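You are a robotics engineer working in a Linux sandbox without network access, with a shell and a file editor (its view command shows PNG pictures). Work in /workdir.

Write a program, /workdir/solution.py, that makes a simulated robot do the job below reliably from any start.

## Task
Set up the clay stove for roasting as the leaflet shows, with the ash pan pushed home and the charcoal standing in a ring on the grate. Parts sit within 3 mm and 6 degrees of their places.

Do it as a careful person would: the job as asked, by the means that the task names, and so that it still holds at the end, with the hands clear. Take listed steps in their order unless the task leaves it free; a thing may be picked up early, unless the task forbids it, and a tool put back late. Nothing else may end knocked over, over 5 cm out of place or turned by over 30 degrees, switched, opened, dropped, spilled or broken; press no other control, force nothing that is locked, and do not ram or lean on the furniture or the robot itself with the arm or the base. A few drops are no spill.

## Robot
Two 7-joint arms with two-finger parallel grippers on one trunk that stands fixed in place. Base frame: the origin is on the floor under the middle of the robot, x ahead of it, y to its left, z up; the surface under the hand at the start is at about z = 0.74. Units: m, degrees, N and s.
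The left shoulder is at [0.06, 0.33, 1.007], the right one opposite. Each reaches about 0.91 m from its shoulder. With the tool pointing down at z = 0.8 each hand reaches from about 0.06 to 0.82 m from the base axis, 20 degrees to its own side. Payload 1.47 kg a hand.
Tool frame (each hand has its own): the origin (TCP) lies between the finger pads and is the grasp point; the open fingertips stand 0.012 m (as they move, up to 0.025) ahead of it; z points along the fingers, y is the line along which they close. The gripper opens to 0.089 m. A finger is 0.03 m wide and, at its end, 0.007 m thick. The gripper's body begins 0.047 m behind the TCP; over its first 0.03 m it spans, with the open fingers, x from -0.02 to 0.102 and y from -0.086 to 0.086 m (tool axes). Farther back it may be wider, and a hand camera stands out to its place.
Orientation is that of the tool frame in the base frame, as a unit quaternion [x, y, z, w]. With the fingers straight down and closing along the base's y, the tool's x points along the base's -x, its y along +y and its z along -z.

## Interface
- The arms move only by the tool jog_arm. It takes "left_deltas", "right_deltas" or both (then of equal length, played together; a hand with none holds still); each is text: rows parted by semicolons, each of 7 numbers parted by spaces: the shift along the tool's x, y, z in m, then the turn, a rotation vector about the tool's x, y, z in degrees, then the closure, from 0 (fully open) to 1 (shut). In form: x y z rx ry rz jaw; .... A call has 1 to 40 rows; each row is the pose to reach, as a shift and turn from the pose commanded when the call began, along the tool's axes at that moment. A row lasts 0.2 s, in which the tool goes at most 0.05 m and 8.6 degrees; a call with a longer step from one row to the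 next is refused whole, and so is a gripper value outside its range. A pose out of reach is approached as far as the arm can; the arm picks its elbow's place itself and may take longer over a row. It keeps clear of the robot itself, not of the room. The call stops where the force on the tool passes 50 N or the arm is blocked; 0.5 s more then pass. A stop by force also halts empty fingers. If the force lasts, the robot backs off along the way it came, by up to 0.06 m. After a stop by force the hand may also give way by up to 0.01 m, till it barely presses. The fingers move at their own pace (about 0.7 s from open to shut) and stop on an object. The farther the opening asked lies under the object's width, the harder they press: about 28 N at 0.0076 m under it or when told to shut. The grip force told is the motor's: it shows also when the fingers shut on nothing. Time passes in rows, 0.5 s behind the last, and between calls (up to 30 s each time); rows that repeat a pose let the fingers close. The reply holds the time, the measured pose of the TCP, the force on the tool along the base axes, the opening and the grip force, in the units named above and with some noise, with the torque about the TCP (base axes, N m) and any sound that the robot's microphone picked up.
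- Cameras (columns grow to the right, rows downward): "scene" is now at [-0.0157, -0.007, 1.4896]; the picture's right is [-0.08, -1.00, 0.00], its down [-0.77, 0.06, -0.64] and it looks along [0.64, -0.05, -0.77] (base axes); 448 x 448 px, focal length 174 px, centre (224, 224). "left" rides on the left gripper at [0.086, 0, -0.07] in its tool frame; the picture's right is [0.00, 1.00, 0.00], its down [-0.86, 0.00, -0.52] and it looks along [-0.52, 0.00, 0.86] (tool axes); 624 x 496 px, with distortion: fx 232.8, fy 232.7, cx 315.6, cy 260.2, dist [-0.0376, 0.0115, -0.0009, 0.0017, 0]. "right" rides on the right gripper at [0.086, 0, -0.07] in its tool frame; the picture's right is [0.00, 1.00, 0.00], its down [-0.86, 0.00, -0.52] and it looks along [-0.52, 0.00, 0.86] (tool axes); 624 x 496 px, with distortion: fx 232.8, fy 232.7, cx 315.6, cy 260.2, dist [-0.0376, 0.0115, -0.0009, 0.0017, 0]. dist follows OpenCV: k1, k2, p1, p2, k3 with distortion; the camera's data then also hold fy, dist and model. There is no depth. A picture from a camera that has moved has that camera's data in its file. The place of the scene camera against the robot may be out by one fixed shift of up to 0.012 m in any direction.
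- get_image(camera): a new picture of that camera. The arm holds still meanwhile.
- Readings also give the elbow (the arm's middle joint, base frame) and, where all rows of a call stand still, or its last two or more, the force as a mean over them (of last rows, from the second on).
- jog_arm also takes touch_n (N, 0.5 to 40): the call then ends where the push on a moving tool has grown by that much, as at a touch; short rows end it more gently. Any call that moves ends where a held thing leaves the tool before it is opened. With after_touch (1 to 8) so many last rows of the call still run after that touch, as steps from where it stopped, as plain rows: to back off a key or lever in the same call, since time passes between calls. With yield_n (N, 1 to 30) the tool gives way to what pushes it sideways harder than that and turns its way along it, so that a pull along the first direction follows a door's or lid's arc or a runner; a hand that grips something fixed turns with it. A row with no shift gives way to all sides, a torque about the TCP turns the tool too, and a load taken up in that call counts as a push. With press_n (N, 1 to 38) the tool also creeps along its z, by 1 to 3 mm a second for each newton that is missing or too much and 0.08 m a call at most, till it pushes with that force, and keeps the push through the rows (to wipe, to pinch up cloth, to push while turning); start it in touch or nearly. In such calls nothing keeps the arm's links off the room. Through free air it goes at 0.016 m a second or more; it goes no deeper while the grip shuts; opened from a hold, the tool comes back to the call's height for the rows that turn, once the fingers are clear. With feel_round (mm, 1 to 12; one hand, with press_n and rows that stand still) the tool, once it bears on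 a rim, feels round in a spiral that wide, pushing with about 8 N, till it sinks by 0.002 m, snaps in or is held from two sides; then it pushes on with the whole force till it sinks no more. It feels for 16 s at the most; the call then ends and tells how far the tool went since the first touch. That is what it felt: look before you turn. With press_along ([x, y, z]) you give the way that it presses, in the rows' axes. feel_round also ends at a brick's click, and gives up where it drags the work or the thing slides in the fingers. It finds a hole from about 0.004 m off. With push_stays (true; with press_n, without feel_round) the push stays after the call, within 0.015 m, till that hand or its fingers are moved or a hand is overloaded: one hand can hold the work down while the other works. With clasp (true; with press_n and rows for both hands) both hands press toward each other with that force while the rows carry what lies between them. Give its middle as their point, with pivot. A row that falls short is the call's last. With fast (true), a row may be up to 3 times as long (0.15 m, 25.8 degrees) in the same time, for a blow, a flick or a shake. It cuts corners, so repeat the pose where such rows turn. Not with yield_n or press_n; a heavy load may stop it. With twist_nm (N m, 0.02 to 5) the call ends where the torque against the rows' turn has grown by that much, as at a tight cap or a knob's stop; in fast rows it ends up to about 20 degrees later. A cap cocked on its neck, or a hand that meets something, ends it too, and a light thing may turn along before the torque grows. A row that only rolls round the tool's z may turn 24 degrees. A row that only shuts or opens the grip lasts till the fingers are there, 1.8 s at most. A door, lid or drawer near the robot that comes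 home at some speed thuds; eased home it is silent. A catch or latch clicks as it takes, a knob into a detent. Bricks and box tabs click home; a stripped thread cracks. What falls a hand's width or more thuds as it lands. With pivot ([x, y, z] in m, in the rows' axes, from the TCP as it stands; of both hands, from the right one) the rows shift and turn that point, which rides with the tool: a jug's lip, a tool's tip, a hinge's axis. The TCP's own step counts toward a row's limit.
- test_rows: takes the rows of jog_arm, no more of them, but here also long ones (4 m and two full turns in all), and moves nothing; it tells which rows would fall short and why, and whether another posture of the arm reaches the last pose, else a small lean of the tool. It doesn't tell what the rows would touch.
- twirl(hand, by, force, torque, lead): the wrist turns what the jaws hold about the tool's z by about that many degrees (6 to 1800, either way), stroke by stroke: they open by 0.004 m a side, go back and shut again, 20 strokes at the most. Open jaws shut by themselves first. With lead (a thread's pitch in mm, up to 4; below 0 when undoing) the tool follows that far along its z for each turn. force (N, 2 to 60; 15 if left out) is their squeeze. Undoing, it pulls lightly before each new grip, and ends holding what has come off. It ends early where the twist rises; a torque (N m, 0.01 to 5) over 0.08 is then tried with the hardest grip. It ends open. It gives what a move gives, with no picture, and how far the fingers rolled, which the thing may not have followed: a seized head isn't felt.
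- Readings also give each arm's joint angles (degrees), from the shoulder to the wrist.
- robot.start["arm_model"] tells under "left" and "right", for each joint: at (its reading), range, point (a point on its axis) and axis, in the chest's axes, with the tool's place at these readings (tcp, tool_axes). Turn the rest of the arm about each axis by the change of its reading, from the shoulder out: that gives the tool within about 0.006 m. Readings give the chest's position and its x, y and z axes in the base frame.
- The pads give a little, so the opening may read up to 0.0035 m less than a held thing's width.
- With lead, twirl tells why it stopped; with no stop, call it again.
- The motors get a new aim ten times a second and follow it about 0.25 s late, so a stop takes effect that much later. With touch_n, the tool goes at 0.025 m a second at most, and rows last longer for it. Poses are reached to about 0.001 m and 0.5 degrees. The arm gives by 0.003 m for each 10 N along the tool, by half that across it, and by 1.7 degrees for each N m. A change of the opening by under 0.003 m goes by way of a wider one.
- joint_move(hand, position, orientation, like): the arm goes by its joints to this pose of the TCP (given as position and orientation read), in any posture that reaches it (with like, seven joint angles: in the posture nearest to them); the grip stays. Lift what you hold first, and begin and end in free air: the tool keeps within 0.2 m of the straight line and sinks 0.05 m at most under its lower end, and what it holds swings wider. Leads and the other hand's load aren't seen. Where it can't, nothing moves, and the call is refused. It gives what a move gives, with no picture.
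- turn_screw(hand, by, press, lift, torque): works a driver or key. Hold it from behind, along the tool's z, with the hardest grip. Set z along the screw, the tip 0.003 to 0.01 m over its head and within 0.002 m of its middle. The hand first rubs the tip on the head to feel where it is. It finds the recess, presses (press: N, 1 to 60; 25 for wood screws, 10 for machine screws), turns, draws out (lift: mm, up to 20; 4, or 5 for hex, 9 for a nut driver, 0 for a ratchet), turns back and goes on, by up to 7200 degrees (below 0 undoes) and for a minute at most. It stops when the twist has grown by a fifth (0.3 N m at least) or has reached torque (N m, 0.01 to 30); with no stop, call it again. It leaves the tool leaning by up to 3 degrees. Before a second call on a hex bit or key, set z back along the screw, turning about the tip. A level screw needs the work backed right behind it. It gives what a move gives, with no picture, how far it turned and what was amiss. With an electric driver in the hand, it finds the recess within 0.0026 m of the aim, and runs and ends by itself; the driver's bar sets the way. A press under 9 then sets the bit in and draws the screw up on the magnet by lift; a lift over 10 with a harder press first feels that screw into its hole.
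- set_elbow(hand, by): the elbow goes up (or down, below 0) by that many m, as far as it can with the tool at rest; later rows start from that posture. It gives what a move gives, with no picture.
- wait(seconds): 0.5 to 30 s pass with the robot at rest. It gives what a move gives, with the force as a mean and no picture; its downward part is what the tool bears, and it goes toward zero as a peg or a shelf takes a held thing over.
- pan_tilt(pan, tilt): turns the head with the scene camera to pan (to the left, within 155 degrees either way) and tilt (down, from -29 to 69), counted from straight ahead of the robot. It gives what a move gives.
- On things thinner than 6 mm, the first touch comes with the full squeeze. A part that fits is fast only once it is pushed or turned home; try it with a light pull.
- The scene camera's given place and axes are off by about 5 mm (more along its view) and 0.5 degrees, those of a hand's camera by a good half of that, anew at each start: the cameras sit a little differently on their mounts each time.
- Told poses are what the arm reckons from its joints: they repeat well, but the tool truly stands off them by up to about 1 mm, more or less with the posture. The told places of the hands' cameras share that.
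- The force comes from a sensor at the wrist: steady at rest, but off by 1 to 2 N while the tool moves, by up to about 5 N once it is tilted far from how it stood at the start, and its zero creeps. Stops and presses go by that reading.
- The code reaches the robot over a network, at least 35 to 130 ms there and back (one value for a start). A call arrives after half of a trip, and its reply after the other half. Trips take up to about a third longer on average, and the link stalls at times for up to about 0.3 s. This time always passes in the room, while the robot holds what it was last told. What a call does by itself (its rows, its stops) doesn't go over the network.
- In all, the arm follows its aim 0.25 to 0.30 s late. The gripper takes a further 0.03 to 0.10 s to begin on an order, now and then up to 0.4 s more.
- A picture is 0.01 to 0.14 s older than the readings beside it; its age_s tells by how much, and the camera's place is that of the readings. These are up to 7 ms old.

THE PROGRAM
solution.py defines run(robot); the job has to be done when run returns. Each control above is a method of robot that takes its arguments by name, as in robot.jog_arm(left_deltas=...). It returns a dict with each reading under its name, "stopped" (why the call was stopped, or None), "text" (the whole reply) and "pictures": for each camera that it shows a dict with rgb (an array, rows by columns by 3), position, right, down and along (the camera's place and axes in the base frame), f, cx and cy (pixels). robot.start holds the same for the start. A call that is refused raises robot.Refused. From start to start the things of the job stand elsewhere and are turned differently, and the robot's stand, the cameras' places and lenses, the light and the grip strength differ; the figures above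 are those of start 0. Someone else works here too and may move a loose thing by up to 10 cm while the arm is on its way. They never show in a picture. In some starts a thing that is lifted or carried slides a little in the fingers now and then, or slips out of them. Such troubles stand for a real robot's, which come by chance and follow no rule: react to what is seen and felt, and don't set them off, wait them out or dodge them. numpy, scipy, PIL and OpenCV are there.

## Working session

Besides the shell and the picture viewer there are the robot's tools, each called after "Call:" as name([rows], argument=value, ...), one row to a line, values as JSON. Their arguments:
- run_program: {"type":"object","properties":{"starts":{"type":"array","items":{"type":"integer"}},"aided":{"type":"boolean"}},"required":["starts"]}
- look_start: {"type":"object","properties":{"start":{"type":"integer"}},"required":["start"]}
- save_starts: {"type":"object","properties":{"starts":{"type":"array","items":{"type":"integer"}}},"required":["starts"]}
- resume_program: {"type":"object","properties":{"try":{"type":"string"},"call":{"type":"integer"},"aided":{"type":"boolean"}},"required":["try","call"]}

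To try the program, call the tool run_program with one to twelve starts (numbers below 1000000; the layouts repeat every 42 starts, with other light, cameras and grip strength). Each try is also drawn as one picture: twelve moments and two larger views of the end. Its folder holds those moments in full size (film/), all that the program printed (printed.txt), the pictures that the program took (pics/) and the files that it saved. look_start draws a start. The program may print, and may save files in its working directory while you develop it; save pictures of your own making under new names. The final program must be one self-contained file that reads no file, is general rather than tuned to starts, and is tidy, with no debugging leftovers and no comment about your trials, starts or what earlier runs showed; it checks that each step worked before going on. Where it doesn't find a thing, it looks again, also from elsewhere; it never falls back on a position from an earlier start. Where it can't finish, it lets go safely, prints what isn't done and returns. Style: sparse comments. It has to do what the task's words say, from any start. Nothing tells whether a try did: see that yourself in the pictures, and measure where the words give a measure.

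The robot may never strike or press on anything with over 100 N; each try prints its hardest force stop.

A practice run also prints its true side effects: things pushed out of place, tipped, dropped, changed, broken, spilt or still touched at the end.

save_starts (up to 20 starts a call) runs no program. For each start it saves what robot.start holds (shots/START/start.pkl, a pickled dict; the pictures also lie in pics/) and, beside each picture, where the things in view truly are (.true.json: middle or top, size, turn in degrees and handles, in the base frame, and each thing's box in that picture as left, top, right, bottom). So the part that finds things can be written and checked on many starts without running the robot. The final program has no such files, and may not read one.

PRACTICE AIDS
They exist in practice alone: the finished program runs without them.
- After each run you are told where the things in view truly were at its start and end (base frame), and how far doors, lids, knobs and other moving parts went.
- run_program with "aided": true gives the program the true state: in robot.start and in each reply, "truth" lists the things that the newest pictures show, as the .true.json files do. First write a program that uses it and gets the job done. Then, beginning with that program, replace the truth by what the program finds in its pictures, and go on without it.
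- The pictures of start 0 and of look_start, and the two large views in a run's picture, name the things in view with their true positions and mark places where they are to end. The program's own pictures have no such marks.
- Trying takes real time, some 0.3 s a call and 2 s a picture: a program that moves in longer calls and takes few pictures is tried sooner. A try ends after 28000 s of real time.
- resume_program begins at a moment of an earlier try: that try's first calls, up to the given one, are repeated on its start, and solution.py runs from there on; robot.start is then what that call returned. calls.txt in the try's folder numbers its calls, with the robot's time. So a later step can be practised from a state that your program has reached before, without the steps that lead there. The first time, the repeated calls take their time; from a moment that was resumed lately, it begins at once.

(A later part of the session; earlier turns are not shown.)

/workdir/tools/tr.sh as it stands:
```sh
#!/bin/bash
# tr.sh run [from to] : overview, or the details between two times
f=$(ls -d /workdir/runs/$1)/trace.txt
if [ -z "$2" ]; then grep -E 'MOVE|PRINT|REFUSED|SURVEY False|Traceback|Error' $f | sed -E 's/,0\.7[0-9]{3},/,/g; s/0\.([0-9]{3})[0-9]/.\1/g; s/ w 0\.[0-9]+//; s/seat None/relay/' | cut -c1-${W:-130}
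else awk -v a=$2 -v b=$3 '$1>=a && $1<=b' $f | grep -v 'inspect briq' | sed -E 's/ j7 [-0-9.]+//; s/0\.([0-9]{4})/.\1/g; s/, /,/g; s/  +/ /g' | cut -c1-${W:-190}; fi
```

```bash
cd /workdir; W=230 tools/tr.sh 019_start10; grep -B5 -m1 'PRINT.*slipped' runs/019_start10/trace.txt | sed -E 's/0\.([0-9]{4})/.\1/g; s/, /,/g; s/  +/ /g' | cut -c1-200; python tools/slips.py 019
```

```text
  26.9 MOVE pot rest  left (.341,.020,0.8) -> (.355,.203,60.0) relay pitch 15 cost 2.4 2.5s
  84.5 MOVE ash pan  left (.708,.272,-94.3) -> (.705,.103,0.0) relay pitch 15 cost 4.3 1.8s
 123.3 MOVE ash pan  right (.705,.103,0.0) -> (.492,.001,-7.3) seat 0 pitch 28 cost 0.9 1.1s
 150.6 PRINT Looking again, as a thing slipped out of the right hand.
 181.9 SURVEY False stov(0.499,0.050,-8) tray(0.622,-0.272,90) tray(0.646,0.361,85) leaf(0.880,-0.239,-90) grat(0.711,0.409,31) gril(0.583,-0.297,159) pot (0.354,0.205,-1) pot (0.374,-0.141,-1) pot L(0.617,-0.162,-90) briq(0.329,0
 223.5 SURVEY False stov(0.499,0.050,-7) tray(0.622,-0.273,90) tray(0.645,0.361,86) leaf(0.879,-0.239,-90) grat(0.710,0.409,31) gril(0.583,-0.297,160) pot (0.374,-0.142,-2) pot L(0.616,-0.161,92) pot (0.354,0.205,0) briq(0.330,0.2
 264.9 SURVEY False stov(0.499,0.050,-7) tray(0.622,-0.273,90) tray(0.645,0.360,86) leaf(0.879,-0.239,-90) grat(0.710,0.408,31) gril(0.583,-0.296,160) pot (0.355,0.204,6) pot (0.374,-0.142,0) pot L(0.616,-0.161,92) briq(0.402,0.42
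 264.9 NO MOVE
 280.6 PRINT Not in place: 1 ash pan, 1 grate, 6 briquette, 3 pot rest, 1 grill
 143.2 view 14 r take
 143.2 fit take ash pan (.7054,.1018,.7400,-0.2) 0.94 d [0.4,-1.5,0.0] -0.2
 146.0 #55 probe r [.7051,0.018,.7745] w .0336 F [0.3,0.1,-0.3] M [0.01,0.05,0.03] j7 98.1 
 147.3 #56 grip r [0.705,0.018,.7744] w .0179 F [0.0,0.0,-0.2] M [0.03,0.0,0.03] j7 98.1 
 150.6 #57 slide r [.6842,.0069,1.0249] w 0.0 F [0.0,-0.2,-0.4] M [0.05,0.02,0.01] j7 108.9 stopped in row 10 (right hand): the held thing left the tool; the commanded pose is now the measured one
 150.6 PRINT Looking again,as a thing slipped out of the right hand.
019_start10 150.6 pan (0.705, 0.1033) -> [([0.618, -0.098, 0.756], 178)]
019_start14 616.2 briquette (0.6077, 0.4645) -> [([0.608, 0.463, 0.767], 0)]
019_start6 481.8 briquette (0.3301, 0.3403) -> [([0.38, 0.325, 0.767], 0)]
019_start7 511.7 briquette (0.3594, 0.1639) -> [([0.425, 0.106, 0.756], 90)]
```

```bash
cd /workdir; wc -l src/*.py; cat src/s0_head.py src/s1_arm.py
```

```text
  155 src/s0_head.py
  167 src/s1_arm.py
  202 src/s2_view.py
  184 src/s3_things.py
  199 src/s4_survey.py
  425 src/s5_plan.py
  358 src/s6_job.py
 1690 total
"""Sets up the clay stove: ash pan, grate, ring of charcoal, pot rests and grill."""
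import itertools
import math
from collections import Counter, namedtuple
from collections.abc import Callable
from dataclasses import dataclass, replace
from functools import cached_property, lru_cache

import cv2
import numpy as np
from scipy import ndimage
from scipy.spatial.transform import Rotation

TABLE = 0.740
TRAY_FLOOR = 0.745
TRAY_RIM = 0.754
TRAVEL = 1.025
HOVER = 0.05
FULL_WIDTH = 0.0887
UP = np.array([0.0, 0.0, 1.0])


class Trouble(Exception):
    """A step did not work out; the job looks again and goes on from what it finds."""


# ---------------------------------------------------------------- geometry

def heading(angle):
    return np.array([math.cos(math.radians(angle)), math.sin(math.radians(angle)), 0.0])


def bearing(vector):
    return math.degrees(math.atan2(vector[1], vector[0]))


def wrap(angle, period=360.0):
    return (angle + period / 2) % period - period / 2


def apart(a, b):
    return math.hypot(a[0] - b[0], a[1] - b[1])


def unit(vector):
    return vector / (math.sqrt(vector @ vector) + 1e-12)


def cross(a, b):
    return np.array([a[1] * b[2] - a[2] * b[1], a[2] * b[0] - a[0] * b[2], a[0] * b[1] - a[1] * b[0]])


def spin(axis, angle):
    x, y, z = axis
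    c, s = math.cos(angle), math.sin(angle)
    t = 1 - c
    return np.array([[t * x * x + c, t * x * y - s * z, t * x * z + s * y],
                     [t * x * y + s * z, t * y * y + c, t * y * z - s * x],
                     [t * x * z - s * y, t * y * z + s * x, t * z * z + c]])


def frame(position=(0, 0, 0), axes=np.eye(3)):
    pose = np.eye(4)
    pose[:3, :3], pose[:3, 3] = axes, position
    return pose


def upright(position, yaw=0.0):
    return frame(position, spin(UP, math.radians(yaw)))


def tool_pose(position, yaw, pitch=0.0):
    """Fingers down with the camera behind them as seen along yaw; pitch swings them forward."""
    axes = spin(UP, math.radians(yaw)) @ spin((0, -1, 0), math.radians(pitch))
    return frame(position, axes @ np.diag([-1.0, 1.0, -1.0]))


def twist(values):
    angle = math.sqrt(values[3] ** 2 + values[4] ** 2 + values[5] ** 2)
    return frame(values[:3], spin(np.asarray(values[3:]) / angle, angle) if angle else np.eye(3))


def inverse(pose):
    return frame(-pose[:3, :3].T @ pose[:3, 3], pose[:3, :3].T)


def shifted(pose, by):
    return frame(pose[:3, 3] + by, pose[:3, :3])


def nudged(pose, values):
    """The pose after a twist along the base's axes, about its own origin."""
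    return frame(pose[:3, 3] + values[:3], twist(values)[:3, :3] @ pose[:3, :3])


def carried(pose, points):
    return points @ pose[:3, :3].T + pose[:3, 3]


def blend(start, end, share):
    turn = Rotation.from_matrix(start[:3, :3].T @ end[:3, :3]).as_rotvec()
    return shifted(start @ twist(np.r_[0, 0, 0, share * turn]), share * (end[:3, 3] - start[:3, 3]))


def between(start, end, pace):
    """Poses from start to end, at most pace and 7 degrees apart."""
    turn = Rotation.from_matrix(start[:3, :3].T @ end[:3, :3]).magnitude()
    count = max(1, math.ceil(np.linalg.norm(end[:3, 3] - start[:3, 3]) / pace), math.ceil(math.degrees(turn) / 7))
    return [blend(start, end, step / count) for step in range(1, count + 1)]


def yaw_of(pose):
    return bearing(pose[:3, 0])


def tilt_of(pose):
    return math.degrees(math.acos(np.clip(pose[2, 2], -1, 1)))


def polygon(radius, sides, turn=0.0, centre=(0, 0)):
    angles = np.radians(turn) + 2 * np.pi * np.arange(sides) / sides
    return np.c_[np.cos(angles), np.sin(angles)] * radius + centre


def rectangle(x0, x1, y0, y1):
    return np.array([[x0, y0], [x1, y0], [x1, y1], [x0, y1]], float)


def at_height(outline, z):
    return np.c_[outline, np.full(len(outline), z)]


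def fingertip(width):
    return math.sqrt(0.055 ** 2 - (width / 2 - 0.009) ** 2) - 0.0299


@lru_cache(maxsize=None)
def hand_parts(width):
    """The gripper as pairs of rectangles in the tool frame, each pair bounding one convex part."""
    half, tip = width / 2, fingertip(width)
    finger = [((tip, 0.015, half, half + 0.007), (tip - 0.010, 0.015, half, half + 0.007)),
              ((tip - 0.009, 0.008, half, half + 0.014), (tip - 0.040, 0.008, half, half + 0.014)),
              ((tip - 0.010, 0.015, half, half + 0.008), (tip - 0.040, 0.015, half, half + 0.008)),
              ((tip - 0.038, 0.008, half + 0.004, half + 0.019), (tip - 0.062, 0.008, half + 0.004, half + 0.052)),
              ((tip - 0.040, 0.018, half + 0.004, half + 0.017), (-0.065, 0.018, 0.014, 0.03)),
              ((tip - 0.062, 0.008, 0.03, half + 0.053), (-0.095, 0.008, 0.03, 0.056))]
    parts = [[at_height(rectangle(-x, x, side * y0, side * y1), z) for z, x, y0, y1 in pair]
             for pair in finger for side in (1, -1)]
    body = [((-0.047, -0.02, 0.02, 0.05), (-0.062, -0.037, 0.037, 0.055)),
            ((-0.062, -0.037, 0.037, 0.055), (-0.135, -0.037, 0.037, 0.055)),
            ((-0.080, -0.058, -0.03, 0.018), (-0.135, -0.058, -0.03, 0.018)),
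            ((-0.135, -0.042, 0.042, 0.042), (-0.200, -0.042, 0.042, 0.042)),
            ((-0.063, 0.075, 0.095, 0.015), (-0.085, 0.055, 0.113, 0.015)),
            ((-0.085, 0.055, 0.113, 0.015), (-0.140, 0.037, 0.085, 0.015))]
    return parts + [[at_height(rectangle(x0, x1, -y, y), z) for z, x0, x1, y in pair] for pair in body]


# ---------------------------------------------------------------- arms

Posture = namedtuple('Posture', 'joints wrist forearm stretch')


class Arm:
    """One arm: what it can reach, its moves, and the pose it was last told to take."""

    UPPER, FORE, REACH, WRIST, OFFSET = 0.2977, 0.3512, 0.6485, 0.2468, 0.076

    def __init__(self, robot, name):
        self.robot, self.name = robot, name
        self.side = 1 if name == 'left' else -1
        self.shoulder = np.add(robot.start['chest position'], robot.start['arm_model'][name]['point'][0])
        self.note(robot.start)
        self.pose, self.opening, self.tare = self.measured, FULL_WIDTH, self.load
        self.mount, self.calibrated, self.seats = np.eye(4), False, []

    def note(self, reply):
        axes = Rotation.from_quat(reply[f'{self.name}_orientation']).as_matrix()
        self.measured = frame(reply[f'{self.name}_position'], axes)
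        self.width, self.joints = reply[f'{self.name}_width'], np.array(reply[f'{self.name}_joint angles'])
        self.load = -reply[f'{self.name}_wrist_force'][2]
        return reply['stopped']

    def posture(self, pose, reach=REACH):
        """Roughly the elbow-up posture that takes the tool to pose, or None if it is out of reach."""
        x, z = pose[:3, 0], pose[:3, 2]
        flange = pose[:3, 3] - self.WRIST * z - self.shoulder
        out = unit(flange - (flange @ z) * z)
        wrist = flange - self.OFFSET * out
        stretch = math.sqrt(wrist @ wrist)
        roll = math.degrees(math.atan2(cross(out, x) @ z, out @ x))
        if not 0.19 < stretch < reach or abs(roll) > 172:
            return None
        bend = math.acos((stretch ** 2 - self.UPPER ** 2 - self.FORE ** 2) / (2 * self.UPPER * self.FORE))
        rise = math.atan2(self.FORE * math.sin(bend), self.UPPER + self.FORE * math.cos(bend))
        lean = math.acos(wrist[2] / stretch) - rise - 0.177
        nod = math.acos(wrist @ z / stretch) - (bend - rise + 0.222)
        joints = np.r_[-self.side * bearing(wrist), np.degrees([lean, 0, bend + 0.4, 0, nod]), -self.side * roll]
        return Posture(joints, wrist + self.shoulder, z * math.cos(nod) + out * math.sin(nod), stretch)

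    def way_up(self, pose, hover, reach=0.644):
        """Stations from hover straight over pose to travelling height, drawn in where the reach demands."""
        inward = -heading(bearing(pose[:3, 3] - self.shoulder))
        climb = max(hover, TRAVEL - pose[2, 3])
        stations, back = [], 0.0
        for rise in np.linspace(hover, climb, 1 + math.ceil((climb - hover) / 0.06)):
            while not self.posture(shifted(pose, inward * back + UP * rise), 0.63 if stations else reach):
                back += 0.006
                if back > 0.12 or not stations:
                    return None
            stations.append(shifted(pose, inward * back + UP * rise))
        return stations

    def travel(self, pose):
        posture = self.posture(pose)
        if posture is None:
            raise Trouble(f'the {self.name} hand cannot reach there')
        if not self.by_joints(pose, posture):
            self.slide(*self.detour(pose, posture))
            self.by_joints(pose, posture)

    def by_joints(self, pose, posture):
        try:
            reply = self.robot.joint_move(hand=self.name, position=pose[:3, 3].tolist(), like=posture.joints.tolist(),
                                          orientation=Rotation.from_matrix(pose[:3, :3]).as_quat().tolist())
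        except self.robot.Refused:
            return False
        self.arrive(pose, self.note(reply))
        return True

    def detour(self, pose, posture):
        """Stations to pose at an easy reach, turning the way round that the wrist's roll allows."""
        needed = -self.side * (posture.joints - self.joints)[[0, 6]].sum()
        turn = math.radians(needed + wrap(bearing(pose[:3, 1]) - bearing(self.pose[:3, 1]) - needed))
        unturned, stations = frame(pose[:3, 3], spin(UP, -turn) @ pose[:3, :3]), []
        for share in np.arange(1, 6) / 6:
            station = nudged(blend(self.pose, unturned, share), np.r_[0, 0, 0, share * turn * UP])
            flange = station[:3, 3] - self.WRIST * station[:3, 2] - self.shoulder
            out = math.hypot(*flange[:2])
            stations.append(shifted(station, (np.clip(out, 0.42, 0.6) - out) * heading(bearing(flange))))
        return stations + [pose]

    def arrive(self, pose, stopped):
        if stopped or np.linalg.norm(self.measured[:3, 3] - pose[:3, 3]) > 0.012:
            self.pose = self.measured
            raise Trouble(f'a thing slipped out of the {self.name} hand' if stopped and 'left the tool' in stopped else
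                          f'the {self.name} arm stopped short')
        self.pose = pose

    def jog(self, poses, **options):
        """Plays poses as rows from the commanded one and tells why it stopped, if it did."""
        rows = []
        for pose in poses:
            step = inverse(self.pose) @ pose
            turn = Rotation.from_matrix(step[:3, :3]).as_rotvec(degrees=True)
            rows.append(' '.join(f'{value:.5f}' for value in (*step[:3, 3], *turn, 1 - self.opening / FULL_WIDTH)))
        try:
            return self.note(self.robot.jog_arm(**{f'{self.name}_deltas': '; '.join(rows)}, **options))
        except self.robot.Refused as refusal:
            raise Trouble(f'a move of the {self.name} arm was refused') from refusal

    def path(self, stations, pace):
        return [pose for start, end in zip([self.pose, *stations], stations) for pose in between(start, end, pace)]

    def slide(self, *stations):
        self.follow(self.path(stations, 0.035))

    def follow(self, poses):
        for first in range(0, len(poses), 40):
            rows = poses[first:first + 40]
            self.arrive(rows[-1], self.jog(rows))

    def probe(self, force, *stations):
        """A slow move through the stations that ends at a touch; tells whether there was one."""
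        stopped = self.jog(self.path(stations, 0.01), touch_n=force)
        if not stopped or "row's line" not in stopped:
            self.arrive(stations[-1], stopped)
            return False
        poses = [self.pose] + self.path(stations, 0.0003)
        self.pose = min(poses, key=lambda pose: np.linalg.norm(pose[:3, 3] - self.measured[:3, 3]))
        return True

    def feel_home(self):
        """Presses down and feels round until what the hand holds sinks into place."""
        self.jog([self.pose] * 3, press_n=8, feel_round=3, press_along=(-self.pose[2, :3]).tolist())
        self.pose = self.measured

    def rise(self):
        if self.pose[2, 3] < TRAVEL - 0.003:
            ways = (self.way_up(self.pose, hover, self.REACH) for hover in (HOVER, 0.002))
            self.slide(*next(filter(None, ways), [shifted(self.pose, 0.1 * UP)]))

    def descend(self, pose, hover, free):
        """Down to hover over pose: briskly while the tool is above the height free, then feeling its way."""
        stations = self.way_up(pose, hover, self.REACH)
        if not stations:
            raise Trouble(f'the {self.name} hand cannot reach there')
        self.travel(stations[-1])
        brisk = [station for station in stations[-2::-1] if station[2, 3] > free]
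        wary = stations[-2::-1][len(brisk):]
        if brisk:
            self.slide(*brisk)
        if wary and self.probe(5, *wary):
            raise Trouble('something is in the way')
        self.tare = self.load

    def heft(self):
        """The weight that a short lift takes up."""
        self.slide(shifted(self.pose, 0.006 * UP))
        return self.load - self.tare

    def grip(self, opening):
        if opening != self.opening:
            self.opening = opening
            self.jog([self.pose])

    def look(self, picture=None):
        picture = picture or self.robot.get_image(camera=self.name)['pictures'][self.name]
        told = camera_pose(picture)
        self.seats.append(inverse(self.measured) @ told)
        seat = np.median(self.seats, 0)
        seat = frame(seat[:3, 3], Rotation.from_matrix(seat[:3, :3]).as_matrix())
        return View(picture, told @ inverse(seat), self.width, self.mount)
```

```bash
cd /workdir; cat src/s5_plan.py
```

```text
# ---------------------------------------------------------------- planning

@dataclass(frozen=True, eq=False)
class Seat:
    """Where a part belongs, in the stove's frame, whose -y points out of the ash door."""
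    kind: Kind
    pose: np.ndarray


@dataclass(frozen=True, eq=False)
class Grip:
    """A pose of the tool in a thing's frame, and the thing's width there."""
    pose: np.ndarray
    width: float
    cost: float


Hold = namedtuple('Hold', 'cost arm grip')
Move = namedtuple('Move', 'cost arm grip thing goal seat')

SEATS = ([Seat(PAN, upright((0, -0.049, 0.014))), Seat(GRATE, upright((0, 0, 0.075)))] +
         [Seat(BRIQUETTE, upright(0.041 * heading(angle) + 0.088 * UP, angle)) for angle in range(0, 360, 60)] +
         [Seat(REST, upright((*pin, 0.150))) for pin in PINS] + [Seat(GRILL, upright((0, 0, 0.174)))])
PAN_ENTRY = frame((0, -0.148, 0.003))
PAN_LIFT = frame((0, 0, 0.003))
PITCHES = (0, 15, -15, 30, -30, 42, -42, 52, -52)
SPARE = 0.016
PLAY = 0.007
ROOM = np.array([[0.5, 0, 0.5, 0, 3, 0, TABLE], [0, -0.33, 0, 0.33, 0.06, 0, 2]] + [[0.06, y, 0.06, y, 0.09, 0, 2] for y in (-0.33, 0.33)])


def pinches(centre, low, width, yaws, pitches=PITCHES, ahead=0.0085, cost=0.0):
    """Grips on the upright line through centre, with the lowest corner of the fingers at low."""
    grips = []
    for yaw, pitch in itertools.product(yaws, pitches):
        z = low + ahead * math.cos(math.radians(pitch)) + 0.015 * abs(math.sin(math.radians(pitch)))
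        pose = tool_pose((*centre[:2], z), yaw, pitch) @ frame((0, 0, ahead - fingertip(width)))
        grips.append(Grip(pose, width, cost + (pitch / 25) ** 2))
    return grips


PUSHING = pinches(HANDLE.mean(0), 0.005, 0.018, [90], [28, 38], cost=-1.2)
GRIPS = {
    STOVE: [grip for angle in range(0, 360, 30) if angle % 120 != 90
            for grip in pinches(0.088 * heading(angle), 0.130, 0.024, (angle + 90, angle - 90), PITCHES[:5])],
    PAN: (PUSHING + pinches(HANDLE.mean(0), 0.005, 0.018, (90, -90), cost=0.5) + pinches((0, 0.02), 0.005, 0.055, (90, -90)) +
          pinches((0, 0.0875), 0.008, 0.003, (0, 180), PITCHES[:5], cost=3)),
    GRATE: pinches((0, 0), 0.017, 0.018, range(0, 360, 20)),
    BRIQUETTE: pinches((0, 0), 0.0365, 0.031, range(30, 360, 60)),
    REST: pinches((0, 0), 0.008, 0.024, range(0, 360, 20)),
    GRILL: pinches((0, 0), 0.008, 0.008, (0, 180))}
TIPPING = {BRIQUETTE: pinches((0, 0), 0.028, 0.035, (0, 180), (35, -35, 45, -45, 55, -55), ahead=0.001, cost=-2),
           REST: pinches((0, 0), 0.003, 0.024, (0, 180), (45, -45), ahead=-0.0025, cost=-2)}
TOPPLING = [Grip(end_over_end(REST) @ grip.pose, grip.width, grip.cost) for grip in TIPPING[REST]]
SHIFTING = {kind: [Grip(inverse(on_its_side(kind)) @ grip.pose, grip.width, grip.cost)
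                   for grip in pinches((0, 0), 0.005, width, (0, 180)) + pinches((0, 0), 0.005, length, (90, -90), cost=0.5)]
            for kind, width, length in ((BRIQUETTE, 0.035, 0.055), (REST, 0.024, 0.024))}


@lru_cache(maxsize=None)
def hand_points(width):
    points = []
    for index, (front, back) in enumerate(hand_parts(width)):
        pitch = 0.008 if index < 6 else 0.02
        sides = (front[1] - front[0], front[3] - front[0], back[0] - front[0])
        for u, v, w in itertools.product(*(np.linspace(0, 1, 2 + int(np.linalg.norm(side) / pitch)) for side in sides)):
            if {u, v, w} & {0, 1}:
                corners = front + w * (back - front)
                points.append(corners[0] + u * (corners[1] - corners[0]) + v * (corners[3] - corners[0]))
    return np.array(points)


def arm_points(arm, pose, opening):
    """Points on the hand, and on the lower half of the wrist and forearm."""
    posture = arm.posture(pose)
    spine = posture.wrist - np.arange(-0.03, 0.1, 0.04)[:, None] * posture.forearm
    shell = np.vstack([at_height(polygon(0.05, 6), -0.025), -0.055 * UP])
    return np.vstack([carried(pose, hand_points(round(opening, 3))), (spine[:, None] + shell).reshape(-1, 3)])


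def beside(places, bulks):
    """How far each place, given as a complex number, lies beside each bulk."""
    offset = places[:, None] - bulks[:, :2] @ (1, 1j)
    along = (bulks[:, 2:4] - bulks[:, :2]) @ (1, 1j)
    share = np.clip((offset * np.conj(along)).real / (np.abs(along) ** 2 + 1e-12), 0, 1)
    return np.abs(np.abs(offset - share * along) - bulks[:, 5]) - bulks[:, 4]


def gaps(points, bulks):
    """For each bulk, how far the points stay beside it or, counting double, above it."""
    places = points[:, :2] @ (1, 1j)
    middle = places.mean(keepdims=True)
    result = np.maximum(beside(middle, bulks)[0] - np.abs(places - middle).max(), 2 * (points[:, 2].min() - bulks[:, 6]))
    near = result < 0.05
    result[near] = np.maximum(beside(places, bulks[near]), 2 * (points[:, 2:] - bulks[near, 6])).min(0)
    return result


def strain(arm, pose):
    """A cost for poses near the arm's limits, infinite beyond them."""
    posture = arm.posture(pose, 0.642)
    if posture is None or posture.stretch < 0.23 or abs(posture.joints[6]) > 165:
        return math.inf
    return ((max(0, posture.stretch - 0.57) / 0.05) ** 2 + max(0, 0.26 - posture.stretch) / 0.04 +
            max(0, abs(posture.joints[6]) - 120) / 30 + max(0, posture.joints[0] - 40) / 20)


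def hover_over(kind, pose, seat):
    """How high a part is held over its place for a last look: clear of the stove, if it goes there."""
    return HOVER if seat is None or kind is PAN else max(0.04, TABLE + 0.178 - pose[2, 3])


def opening_for(grip, thing):
    """Room to spare for taking a thing, except for one that stands in the stove."""
    return grip.width + (PLAY if thing.kind is BRIQUETTE and thing.place[2] > TABLE + 0.07 else SPARE)


class Scene:
    """The obstacles to a hand that moves one thing."""

    def __init__(self, things):
        self.bulks = np.vstack([ROOM] + [thing.bulks() for thing in things])
        self.known = {}

    def visit(self, arm, grip, thing, taking, seat=None):
        """The cost of taking the thing from its pose, or of leaving it there; infinite if that is not possible."""
        pose = thing.pose @ grip.pose
        key = (arm.name, taking, grip.width, (np.round(pose, 4) + 0.0).tobytes())
            self.known[key] = self.reckon(arm, grip, thing, pose, taking, seat)

    def reckon(self, arm, grip, thing, pose, taking, seat):
        cost = strain(arm, pose)
        opening = opening_for(grip, thing) if taking else grip.width + PLAY
        stations = cost < math.inf and arm.way_up(pose, hover_over(thing.kind, thing.pose, seat))
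        if not stations or strain(arm, stations[-1]) == math.inf:
            return math.inf
        gap = gaps(arm_points(arm, pose, opening), self.bulks).min()
        for station in stations:
            if gap > 0.002 and apart(station[:3, 3], pose[:3, 3]) > 0:
                points = arm_points(arm, station, opening)
                if thing.kind is not STOVE:
                    points = np.vstack([points, thing.solids()[0] + station[:3, 3] - pose[:3, 3]])
                gap = min(gap, gaps(points, self.bulks).min() - 0.002)
        return cost + max(0, 0.012 - gap) / 0.006 if gap > 0.002 else math.inf


def channel(arm, grip, stove_pose):
    """The cost of pushing the pan in with this grip, and the points that hand and pan sweep meanwhile."""
    home = stove_pose @ SEATS[0].pose
    pans = [blend(home @ PAN_ENTRY, home @ PAN_LIFT, share) for share in np.linspace(0, 1, 6)]
    cost = max(strain(arm, pan @ grip.pose) for pan in pans)
    if cost == math.inf or not all(arm.way_up(pan @ grip.pose, HOVER) for pan in (pans[0], pans[-1])):
        return math.inf, None
    if np.ptp([arm.posture(pan @ grip.pose).joints[6] for pan in pans]) > 90:
        return math.inf, None
    points = [np.vstack([arm_points(arm, pan @ grip.pose, grip.width + PLAY), *Thing(PAN, pan).solids()]) for pan in pans]
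    return cost, np.vstack(points)


class World:
    """What stands where, and what to move next."""

    def __init__(self, arms):
        self.arms = arms
        self.stove, self.fixtures, self.loose, self.seated = None, [], [], set()
        self.failures, self.wedged = Counter(), []

    def vacant(self):
        return [seat for seat in SEATS if seat not in self.seated]

    def sitting(self, seat):
        return Thing(seat.kind, self.stove.pose @ seat.pose)

    def things(self, *without):
        things = [self.stove, *self.fixtures, *self.loose, *(self.sitting(seat) for seat in SEATS if seat in self.seated)]
        return [thing for thing in things if thing not in without]

    def listed(self, thing):
        return min(self.loose, key=lambda other: apart(other.middle(), thing.middle()))

    def floor(self, place):
        return floor_at(place, [thing for thing in self.fixtures if thing.kind is TRAY])

    def bare_pins(self):
        return [seat.pose[:2, 3] for seat in self.vacant() if seat.kind is REST]

    def in_door(self, thing):
        return thing.kind is PAN and apart(carried(thing.pose, np.array([0, 0.089, 0])), self.stove.place) < 0.08

    def seat_under(self, thing):
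        """The vacant seat that a part has only just missed, if there is one."""
        return next((seat for seat in self.vacant() if seat.kind is thing.kind and not thing.lying and
                     np.linalg.norm(self.sitting(seat).place - thing.place) < 0.012), None)

    def leans(self, thing):
        """Whether a thing lies, or stands partly on something else."""
        if thing.lying or thing.kind not in TIPPING or thing.place[2] > TRAY_RIM:
            return thing.lying
        bulks = np.vstack([other.bulks() for other in self.things(thing, self.stove) if other.kind not in TIPPING])
        bulks = bulks[(bulks[:, 6] > TRAY_FLOOR + 0.002) & (bulks[:, 6] < TRAY_RIM + 0.01)]
        return len(bulks) > 0 and beside(thing.place[None, :2] @ (1, 1j), bulks).min() < thing.kind.bulks[0][6] - 0.003

    def holds(self, thing, grips, ignoring=()):
        scene = Scene(self.things(thing, *ignoring, self.stove if self.in_door(thing) else None))
        holds = [Hold(grip.cost + self.failures[arm, grip] + scene.visit(arm, grip, thing, True), arm, grip)
                 for arm in self.arms for grip in grips]
        return sorted((hold for hold in holds if hold.cost < math.inf), key=lambda hold: hold.cost)

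    def finishes(self, scene, arm, grip, kind):
        """The ways to seat a thing that is held like this, as cost, goal and seat."""
        if kind is PAN:
            cost, points = channel(arm, grip, self.stove.pose) if grip in PUSHING else (math.inf, None)
            others = [thing for thing in self.things(self.stove) if thing.kind is not PAN]
            if cost < math.inf and gaps(points, Scene(others).bulks).min() > 0.003:
                yield cost, self.sitting(SEATS[0]).pose, SEATS[0]
            return
        for seat in self.vacant():
            for turn in np.arange(0, 360, kind.period) if seat.kind is kind else ():
                goal = self.sitting(seat).pose @ upright((0, 0, 0), turn)
                cost = scene.visit(arm, grip, Thing(kind, goal), False, seat)
                if cost < math.inf:
                    yield cost, goal, seat

    def direct(self, thing, limit):
        """The best move of a thing straight to a seat that costs less than limit."""
        scene, best = Scene(self.things(thing)), None
        for cost, arm, grip in self.holds(thing, GRIPS[thing.kind]) if not self.leans(thing) else ():
            if cost >= limit:
                break
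            for extra, goal, seat in self.finishes(scene, arm, grip, thing.kind):
                if cost + extra < limit:
                    limit, best = cost + extra, Move(cost + extra, arm, grip, thing, goal, seat)
        return best

    def adjust(self, thing, seat):
        """The move that shifts a part onto the seat it has missed, with the fingers halfway between both places."""
        pose = self.sitting(seat).pose
        goal = upright(pose[:3, 3], thing.yaw - wrap(thing.yaw - yaw_of(pose), thing.kind.period))
        shift = (inverse(thing.pose) @ goal)[:3, 3] / 2
        for cost, arm, grip in self.holds(Thing(thing.kind, goal), GRIPS[thing.kind], [thing]):
            closing = grip.pose[:3, 1]
            return Move(cost, arm, replace(grip, pose=shifted(grip.pose, shift - (shift @ closing) * closing)), thing, goal, seat)
        return None

    def spots(self, thing, keep_clear):
        """Free poses among the things on the table with their costs, the roomiest and nearest first."""
        sides = [other.place[1] for other in self.things(thing)]
        places = np.array(list(itertools.product(np.arange(0.28, 0.71, 0.025), np.arange(min(sides), max(sides), 0.025))))
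        bulks = np.vstack([other.bulks() for other in self.things(thing)] + keep_clear)
        bulks = bulks[bulks[:, 6] > TRAY_FLOOR + 0.002]
        bulks[:, 4] += np.clip((bulks[:, 6] - TRAY_RIM) * 0.3, 0, 0.04)
        shape = Thing(thing.kind, np.eye(4)).bulks()
        track = np.vstack([np.linspace(row[:2], row[2:4], 5) for row in shape]) @ (1, 1j)
        spots = []
        for yaw in range(0, 360, 30):
            if yaw == 0 or thing.kind is PAN:
                points = places @ (1, 1j) + track[:, None] * np.exp(1j * math.radians(yaw))
                rooms = np.min([beside(row, bulks).min(1) - radius for row, radius in zip(points, np.repeat(shape[:, 4], 5))], 0)
            costs = (np.maximum(0, 0.05 - rooms) / 0.02 + np.maximum(0, 0.37 - places[:, 0]) / 0.06 +
                     np.linalg.norm(places - thing.place[:2], axis=1) / 0.4)
            spots += [(cost, *place, yaw) for cost, place in zip(costs[rooms > 0.012], places[rooms > 0.012])]
        return sorted(spots)

    def relay(self, thing, keep_clear=None):
        """The best move to a free place: one from which a seat can be reached, or one out of keep_clear."""
        kind = thing.kind
        if thing.inverted:
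            turned = [Thing(kind, thing.pose @ upright((0, 0, 0), turn)) for turn in range(0, 360, 30)]
            return self.transfer(thing, turned, TOPPLING, True, keep_clear)
        if thing.lying:
            ends = [thing] + ([Thing(kind, thing.pose @ end_over_end(kind))] if kind is BRIQUETTE else [])
            return (self.transfer(thing, ends, TIPPING[kind], False, keep_clear) or
                    self.transfer(thing, [thing], SHIFTING[kind], True, keep_clear))
        return self.transfer(thing, [thing], GRIPS[kind], False, keep_clear)

    def transfer(self, thing, aspects, grips, lying, keep_clear):
        """The best of these grips on any aspect of a thing, and the best place to stand or lay it."""
        kind, scene = thing.kind, Scene(self.things(thing))
        starts = [(aspect, hold) for aspect in aspects for hold in self.holds(aspect, grips, [thing])]
        starts = sorted(starts, key=lambda start: start[1].cost)
        starts = [start for arm in self.arms for start in [start for start in starts if start[1].arm is arm][:3]]
        onward = TIPPING[kind] if lying else [grip for grip in GRIPS[kind] if kind is PAN or grip.cost < 0.5]
        finishers = [Hold(grip.cost, arm, grip) for arm in self.arms for grip in onward]
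        if starts and keep_clear is None and not lying:
            finishers = [Hold(cost + self.failures[arm, grip] + min(way[0] for way in ways), arm, grip) for cost, arm, grip in finishers
                         for ways in [list(self.finishes(scene, arm, grip, kind))] if ways]
        finishers = sorted(finishers, key=lambda hold: hold.cost)
        best, limit = None, math.inf
        least = min((hold.cost for _, hold in starts), default=math.inf) + min((hold.cost for hold in finishers), default=math.inf)
        for place_cost, x, y, yaw in self.spots(thing, keep_clear or []) if least < math.inf else ():
            if least + place_cost > limit - 1:
                break
            there = Thing(kind, upright((x, y, self.floor((x, y))), yaw) @ (on_its_side(kind) if lying else np.eye(4)))
            cost, start, hold = min(((hold.cost + scene.visit(hold.arm, hold.grip, there, False), start, hold) for start, hold in starts),
                                    key=lambda option: option[0])
            for finish, arm, grip in finishers:
                if place_cost + cost + finish >= limit - 0.3:
                    break
                total = place_cost + cost + finish + scene.visit(arm, grip, there, True)
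                if total < limit:
                    limit, best = total, Move(total, hold.arm, hold.grip, start, there.pose, None)
        return best

    def unblock(self, thing):
        """A move that takes a small neighbour out of the way of a grip."""
        small = [other for other in self.loose if other.kind in TIPPING and other is not thing]
        grips = TOPPLING if thing.inverted else SHIFTING[thing.kind] if thing.lying else GRIPS[thing.kind]
        for _, arm, grip in self.holds(thing, grips, small)[:5]:
            points = arm_points(arm, thing.pose @ grip.pose, opening_for(grip, thing))
            for other in small:
                if gaps(points, other.bulks()).min() < 0.006:
                    if move := self.relay(other, [np.array([[*thing.place[:2], *points.mean(0)[:2], 0.12, 0, TRAY_RIM]])]):
                        return move
        return None

    def elbow_room(self, thing):
        """For some good grips on a thing, where hand and wrist are lower than the stove's top."""
        others = [other for other in self.loose if other.kind in TIPPING] + [self.stove]
        clouds = [arm_points(arm, thing.pose @ grip.pose, opening_for(grip, thing))
                  for _, arm, grip in self.holds(thing, GRIPS[thing.kind], others)[:30]]
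        return [points[points[:, 2] < TABLE + 0.17, :2] @ (1, 1j) for points in clouds]

    def stove_choices(self):
        """Poses for the stove, by the trouble of dragging it there and of fetching things to it."""
        stove, choices = self.stove, []
        for place in [stove.place[:2]] + list(itertools.product(np.arange(0.38, 0.68, 0.015), np.arange(-0.3, 0.45, 0.015))):
            way = apart(place, stove.place)
            for turn in range(-180, 180, 10):
                stays = way == 0 and turn == 0
                serving = [arm for arm in self.arms if apart(arm.shoulder, place) < (0.622 if stays else 0.605)]
                if serving and way < 0.35:
                    relays = sum(all(apart(arm.shoulder, thing.place) > 0.76 for arm in serving) for thing in self.loose)
                    choices.append((0.03 * relays + (0 if stays else 0.06 + way + 0.0007 * abs(turn)), tuple(place), turn, stays))
        return sorted(choices)

    def stove_goal(self, stuck):
        """Where the stove should stand, the things that are in the way of that, and the room to keep clear."""
        stove, best, limit = self.stove, None, math.inf
        others = self.things(stove)
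        bulks = [ROOM[1:]] + [thing.bulks() for thing in others]
        owners = np.repeat(np.array([None] + others), [len(rows) for rows in bulks])
        bulks = np.vstack(bulks)
        low = bulks[:, 6] < TRAY_RIM + 0.002
        dragged, rooms = {}, {thing: self.elbow_room(thing) for thing in self.loose}
        for cost, place, turn, stays in self.stove_choices():
            if cost >= limit:
                break
            if place not in dragged:
                track = np.linspace(stove.place[:2], place, 12)
                distances = beside(track @ (1, 1j), bulks)
                dragged[place] = set(owners[distances.min(0) < np.minimum(distances[0] - 0.002, np.where(low, 0.088, 0.12))])
                needed = 0.105 if place == tuple(stove.place[:2]) else 0.12
                dragged[place] |= {thing for thing, clouds in rooms.items()
                                   if clouds and all(np.abs(cloud - complex(*place)).min() < needed for cloud in clouds)}
            if cost + 0.04 * len(dragged[place]) >= limit or not dragged[place] <= set(self.loose) - stuck:
                continue
            pose = upright((*place, TABLE), stove.yaw + turn)
            for arm, grip in itertools.product(self.arms, PUSHING):
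                effort, points = channel(arm, grip, pose)
                if effort > (2.5 if stays else 1.5):
                    continue
                margin = 0.004 if stays else np.where(low, 0.004, 0.018)
                blockers = dragged[place] | {thing for thing in owners[gaps(points, bulks) < margin] if not thing or thing.kind is not PAN}
                total = cost + 0.02 * (effort + grip.cost) + sum(0.04 if thing and thing.kind in TIPPING else 0.1 for thing in blockers)
                if total < limit and blockers <= set(self.loose) - stuck:
                    limit, best = total, (None if stays else pose, blockers, pose)
        return best

    def drag(self, goal):
        """The best grip for sliding the stove to goal, or at least a part of the way."""
        stove = self.stove
        scene, holds = Scene(self.things(stove)), self.holds(stove, GRIPS[STOVE])
        for share in (1, 0.7, 0.45, 0.25):
            moves = []
            end = blend(stove.pose, goal, share)
            for cost, arm, grip in holds:
                poses = [blend(stove.pose, end, part) @ grip.pose for part in np.linspace(0, 1.1, 12)]
                effort = max(strain(arm, pose) for pose in poses)
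                if effort < math.inf and np.abs(np.diff([arm.posture(pose).joints[6] for pose in poses])).max() < 60:
                    gap = min(gaps(arm_points(arm, pose, 0.03), scene.bulks).min() for pose in poses[::2])
                    if gap > 0.01:
                        moves.append(Move(cost + effort + scene.visit(arm, grip, Thing(STOVE, end), True), arm, grip, stove, end, None))
            best = min(moves, key=lambda move: move.cost, default=None)
            if best and best.cost < math.inf:
                return best
        return None

    def make_room(self):
        """The next move towards a stove that both the hands and the pan can get at, or None if it stands well."""
        stuck = set()
        while choice := self.stove_goal(stuck):
            goal, blockers, pose = choice
            door = carried(pose, np.array([[0, 0, 0], [0, -0.42, 0]]))
            keep_clear = [np.array([[*door[0, :2], *door[1, :2], 0.055, 0, 0.77], [*pose[:2, 3], *self.stove.place[:2], 0.11, 0, 0.89]])]
            for thing in blockers:
                if move := self.relay(thing, keep_clear):
                    return move
            if not blockers:
                return None if goal is None else self.drag(goal)
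            stuck |= blockers
        return None

    def next_move(self):
        kind = self.vacant()[0].kind
        things = [thing for thing in self.loose if thing.kind is kind and all(apart(thing.place, place) > 0.015 for place in self.wedged)]
        things.sort(key=lambda thing: apart(thing.place, self.stove.place))
        if any(map(self.in_door, things)):
            return self.direct(things[0], math.inf)
        if kind is PAN and (move := self.make_room()):
            return move
        for thing in things:
            if (seat := self.seat_under(thing)) and (move := self.adjust(thing, seat)):
                return move
        for thing in things:
            if move := self.direct(thing, 4):
                return move
        for thing in things:
            relay = self.relay(thing)
            if move := self.direct(thing, relay.cost + 1.5 if relay else math.inf) or relay:
                return move
        return next(filter(None, map(self.unblock, things)), None)
```

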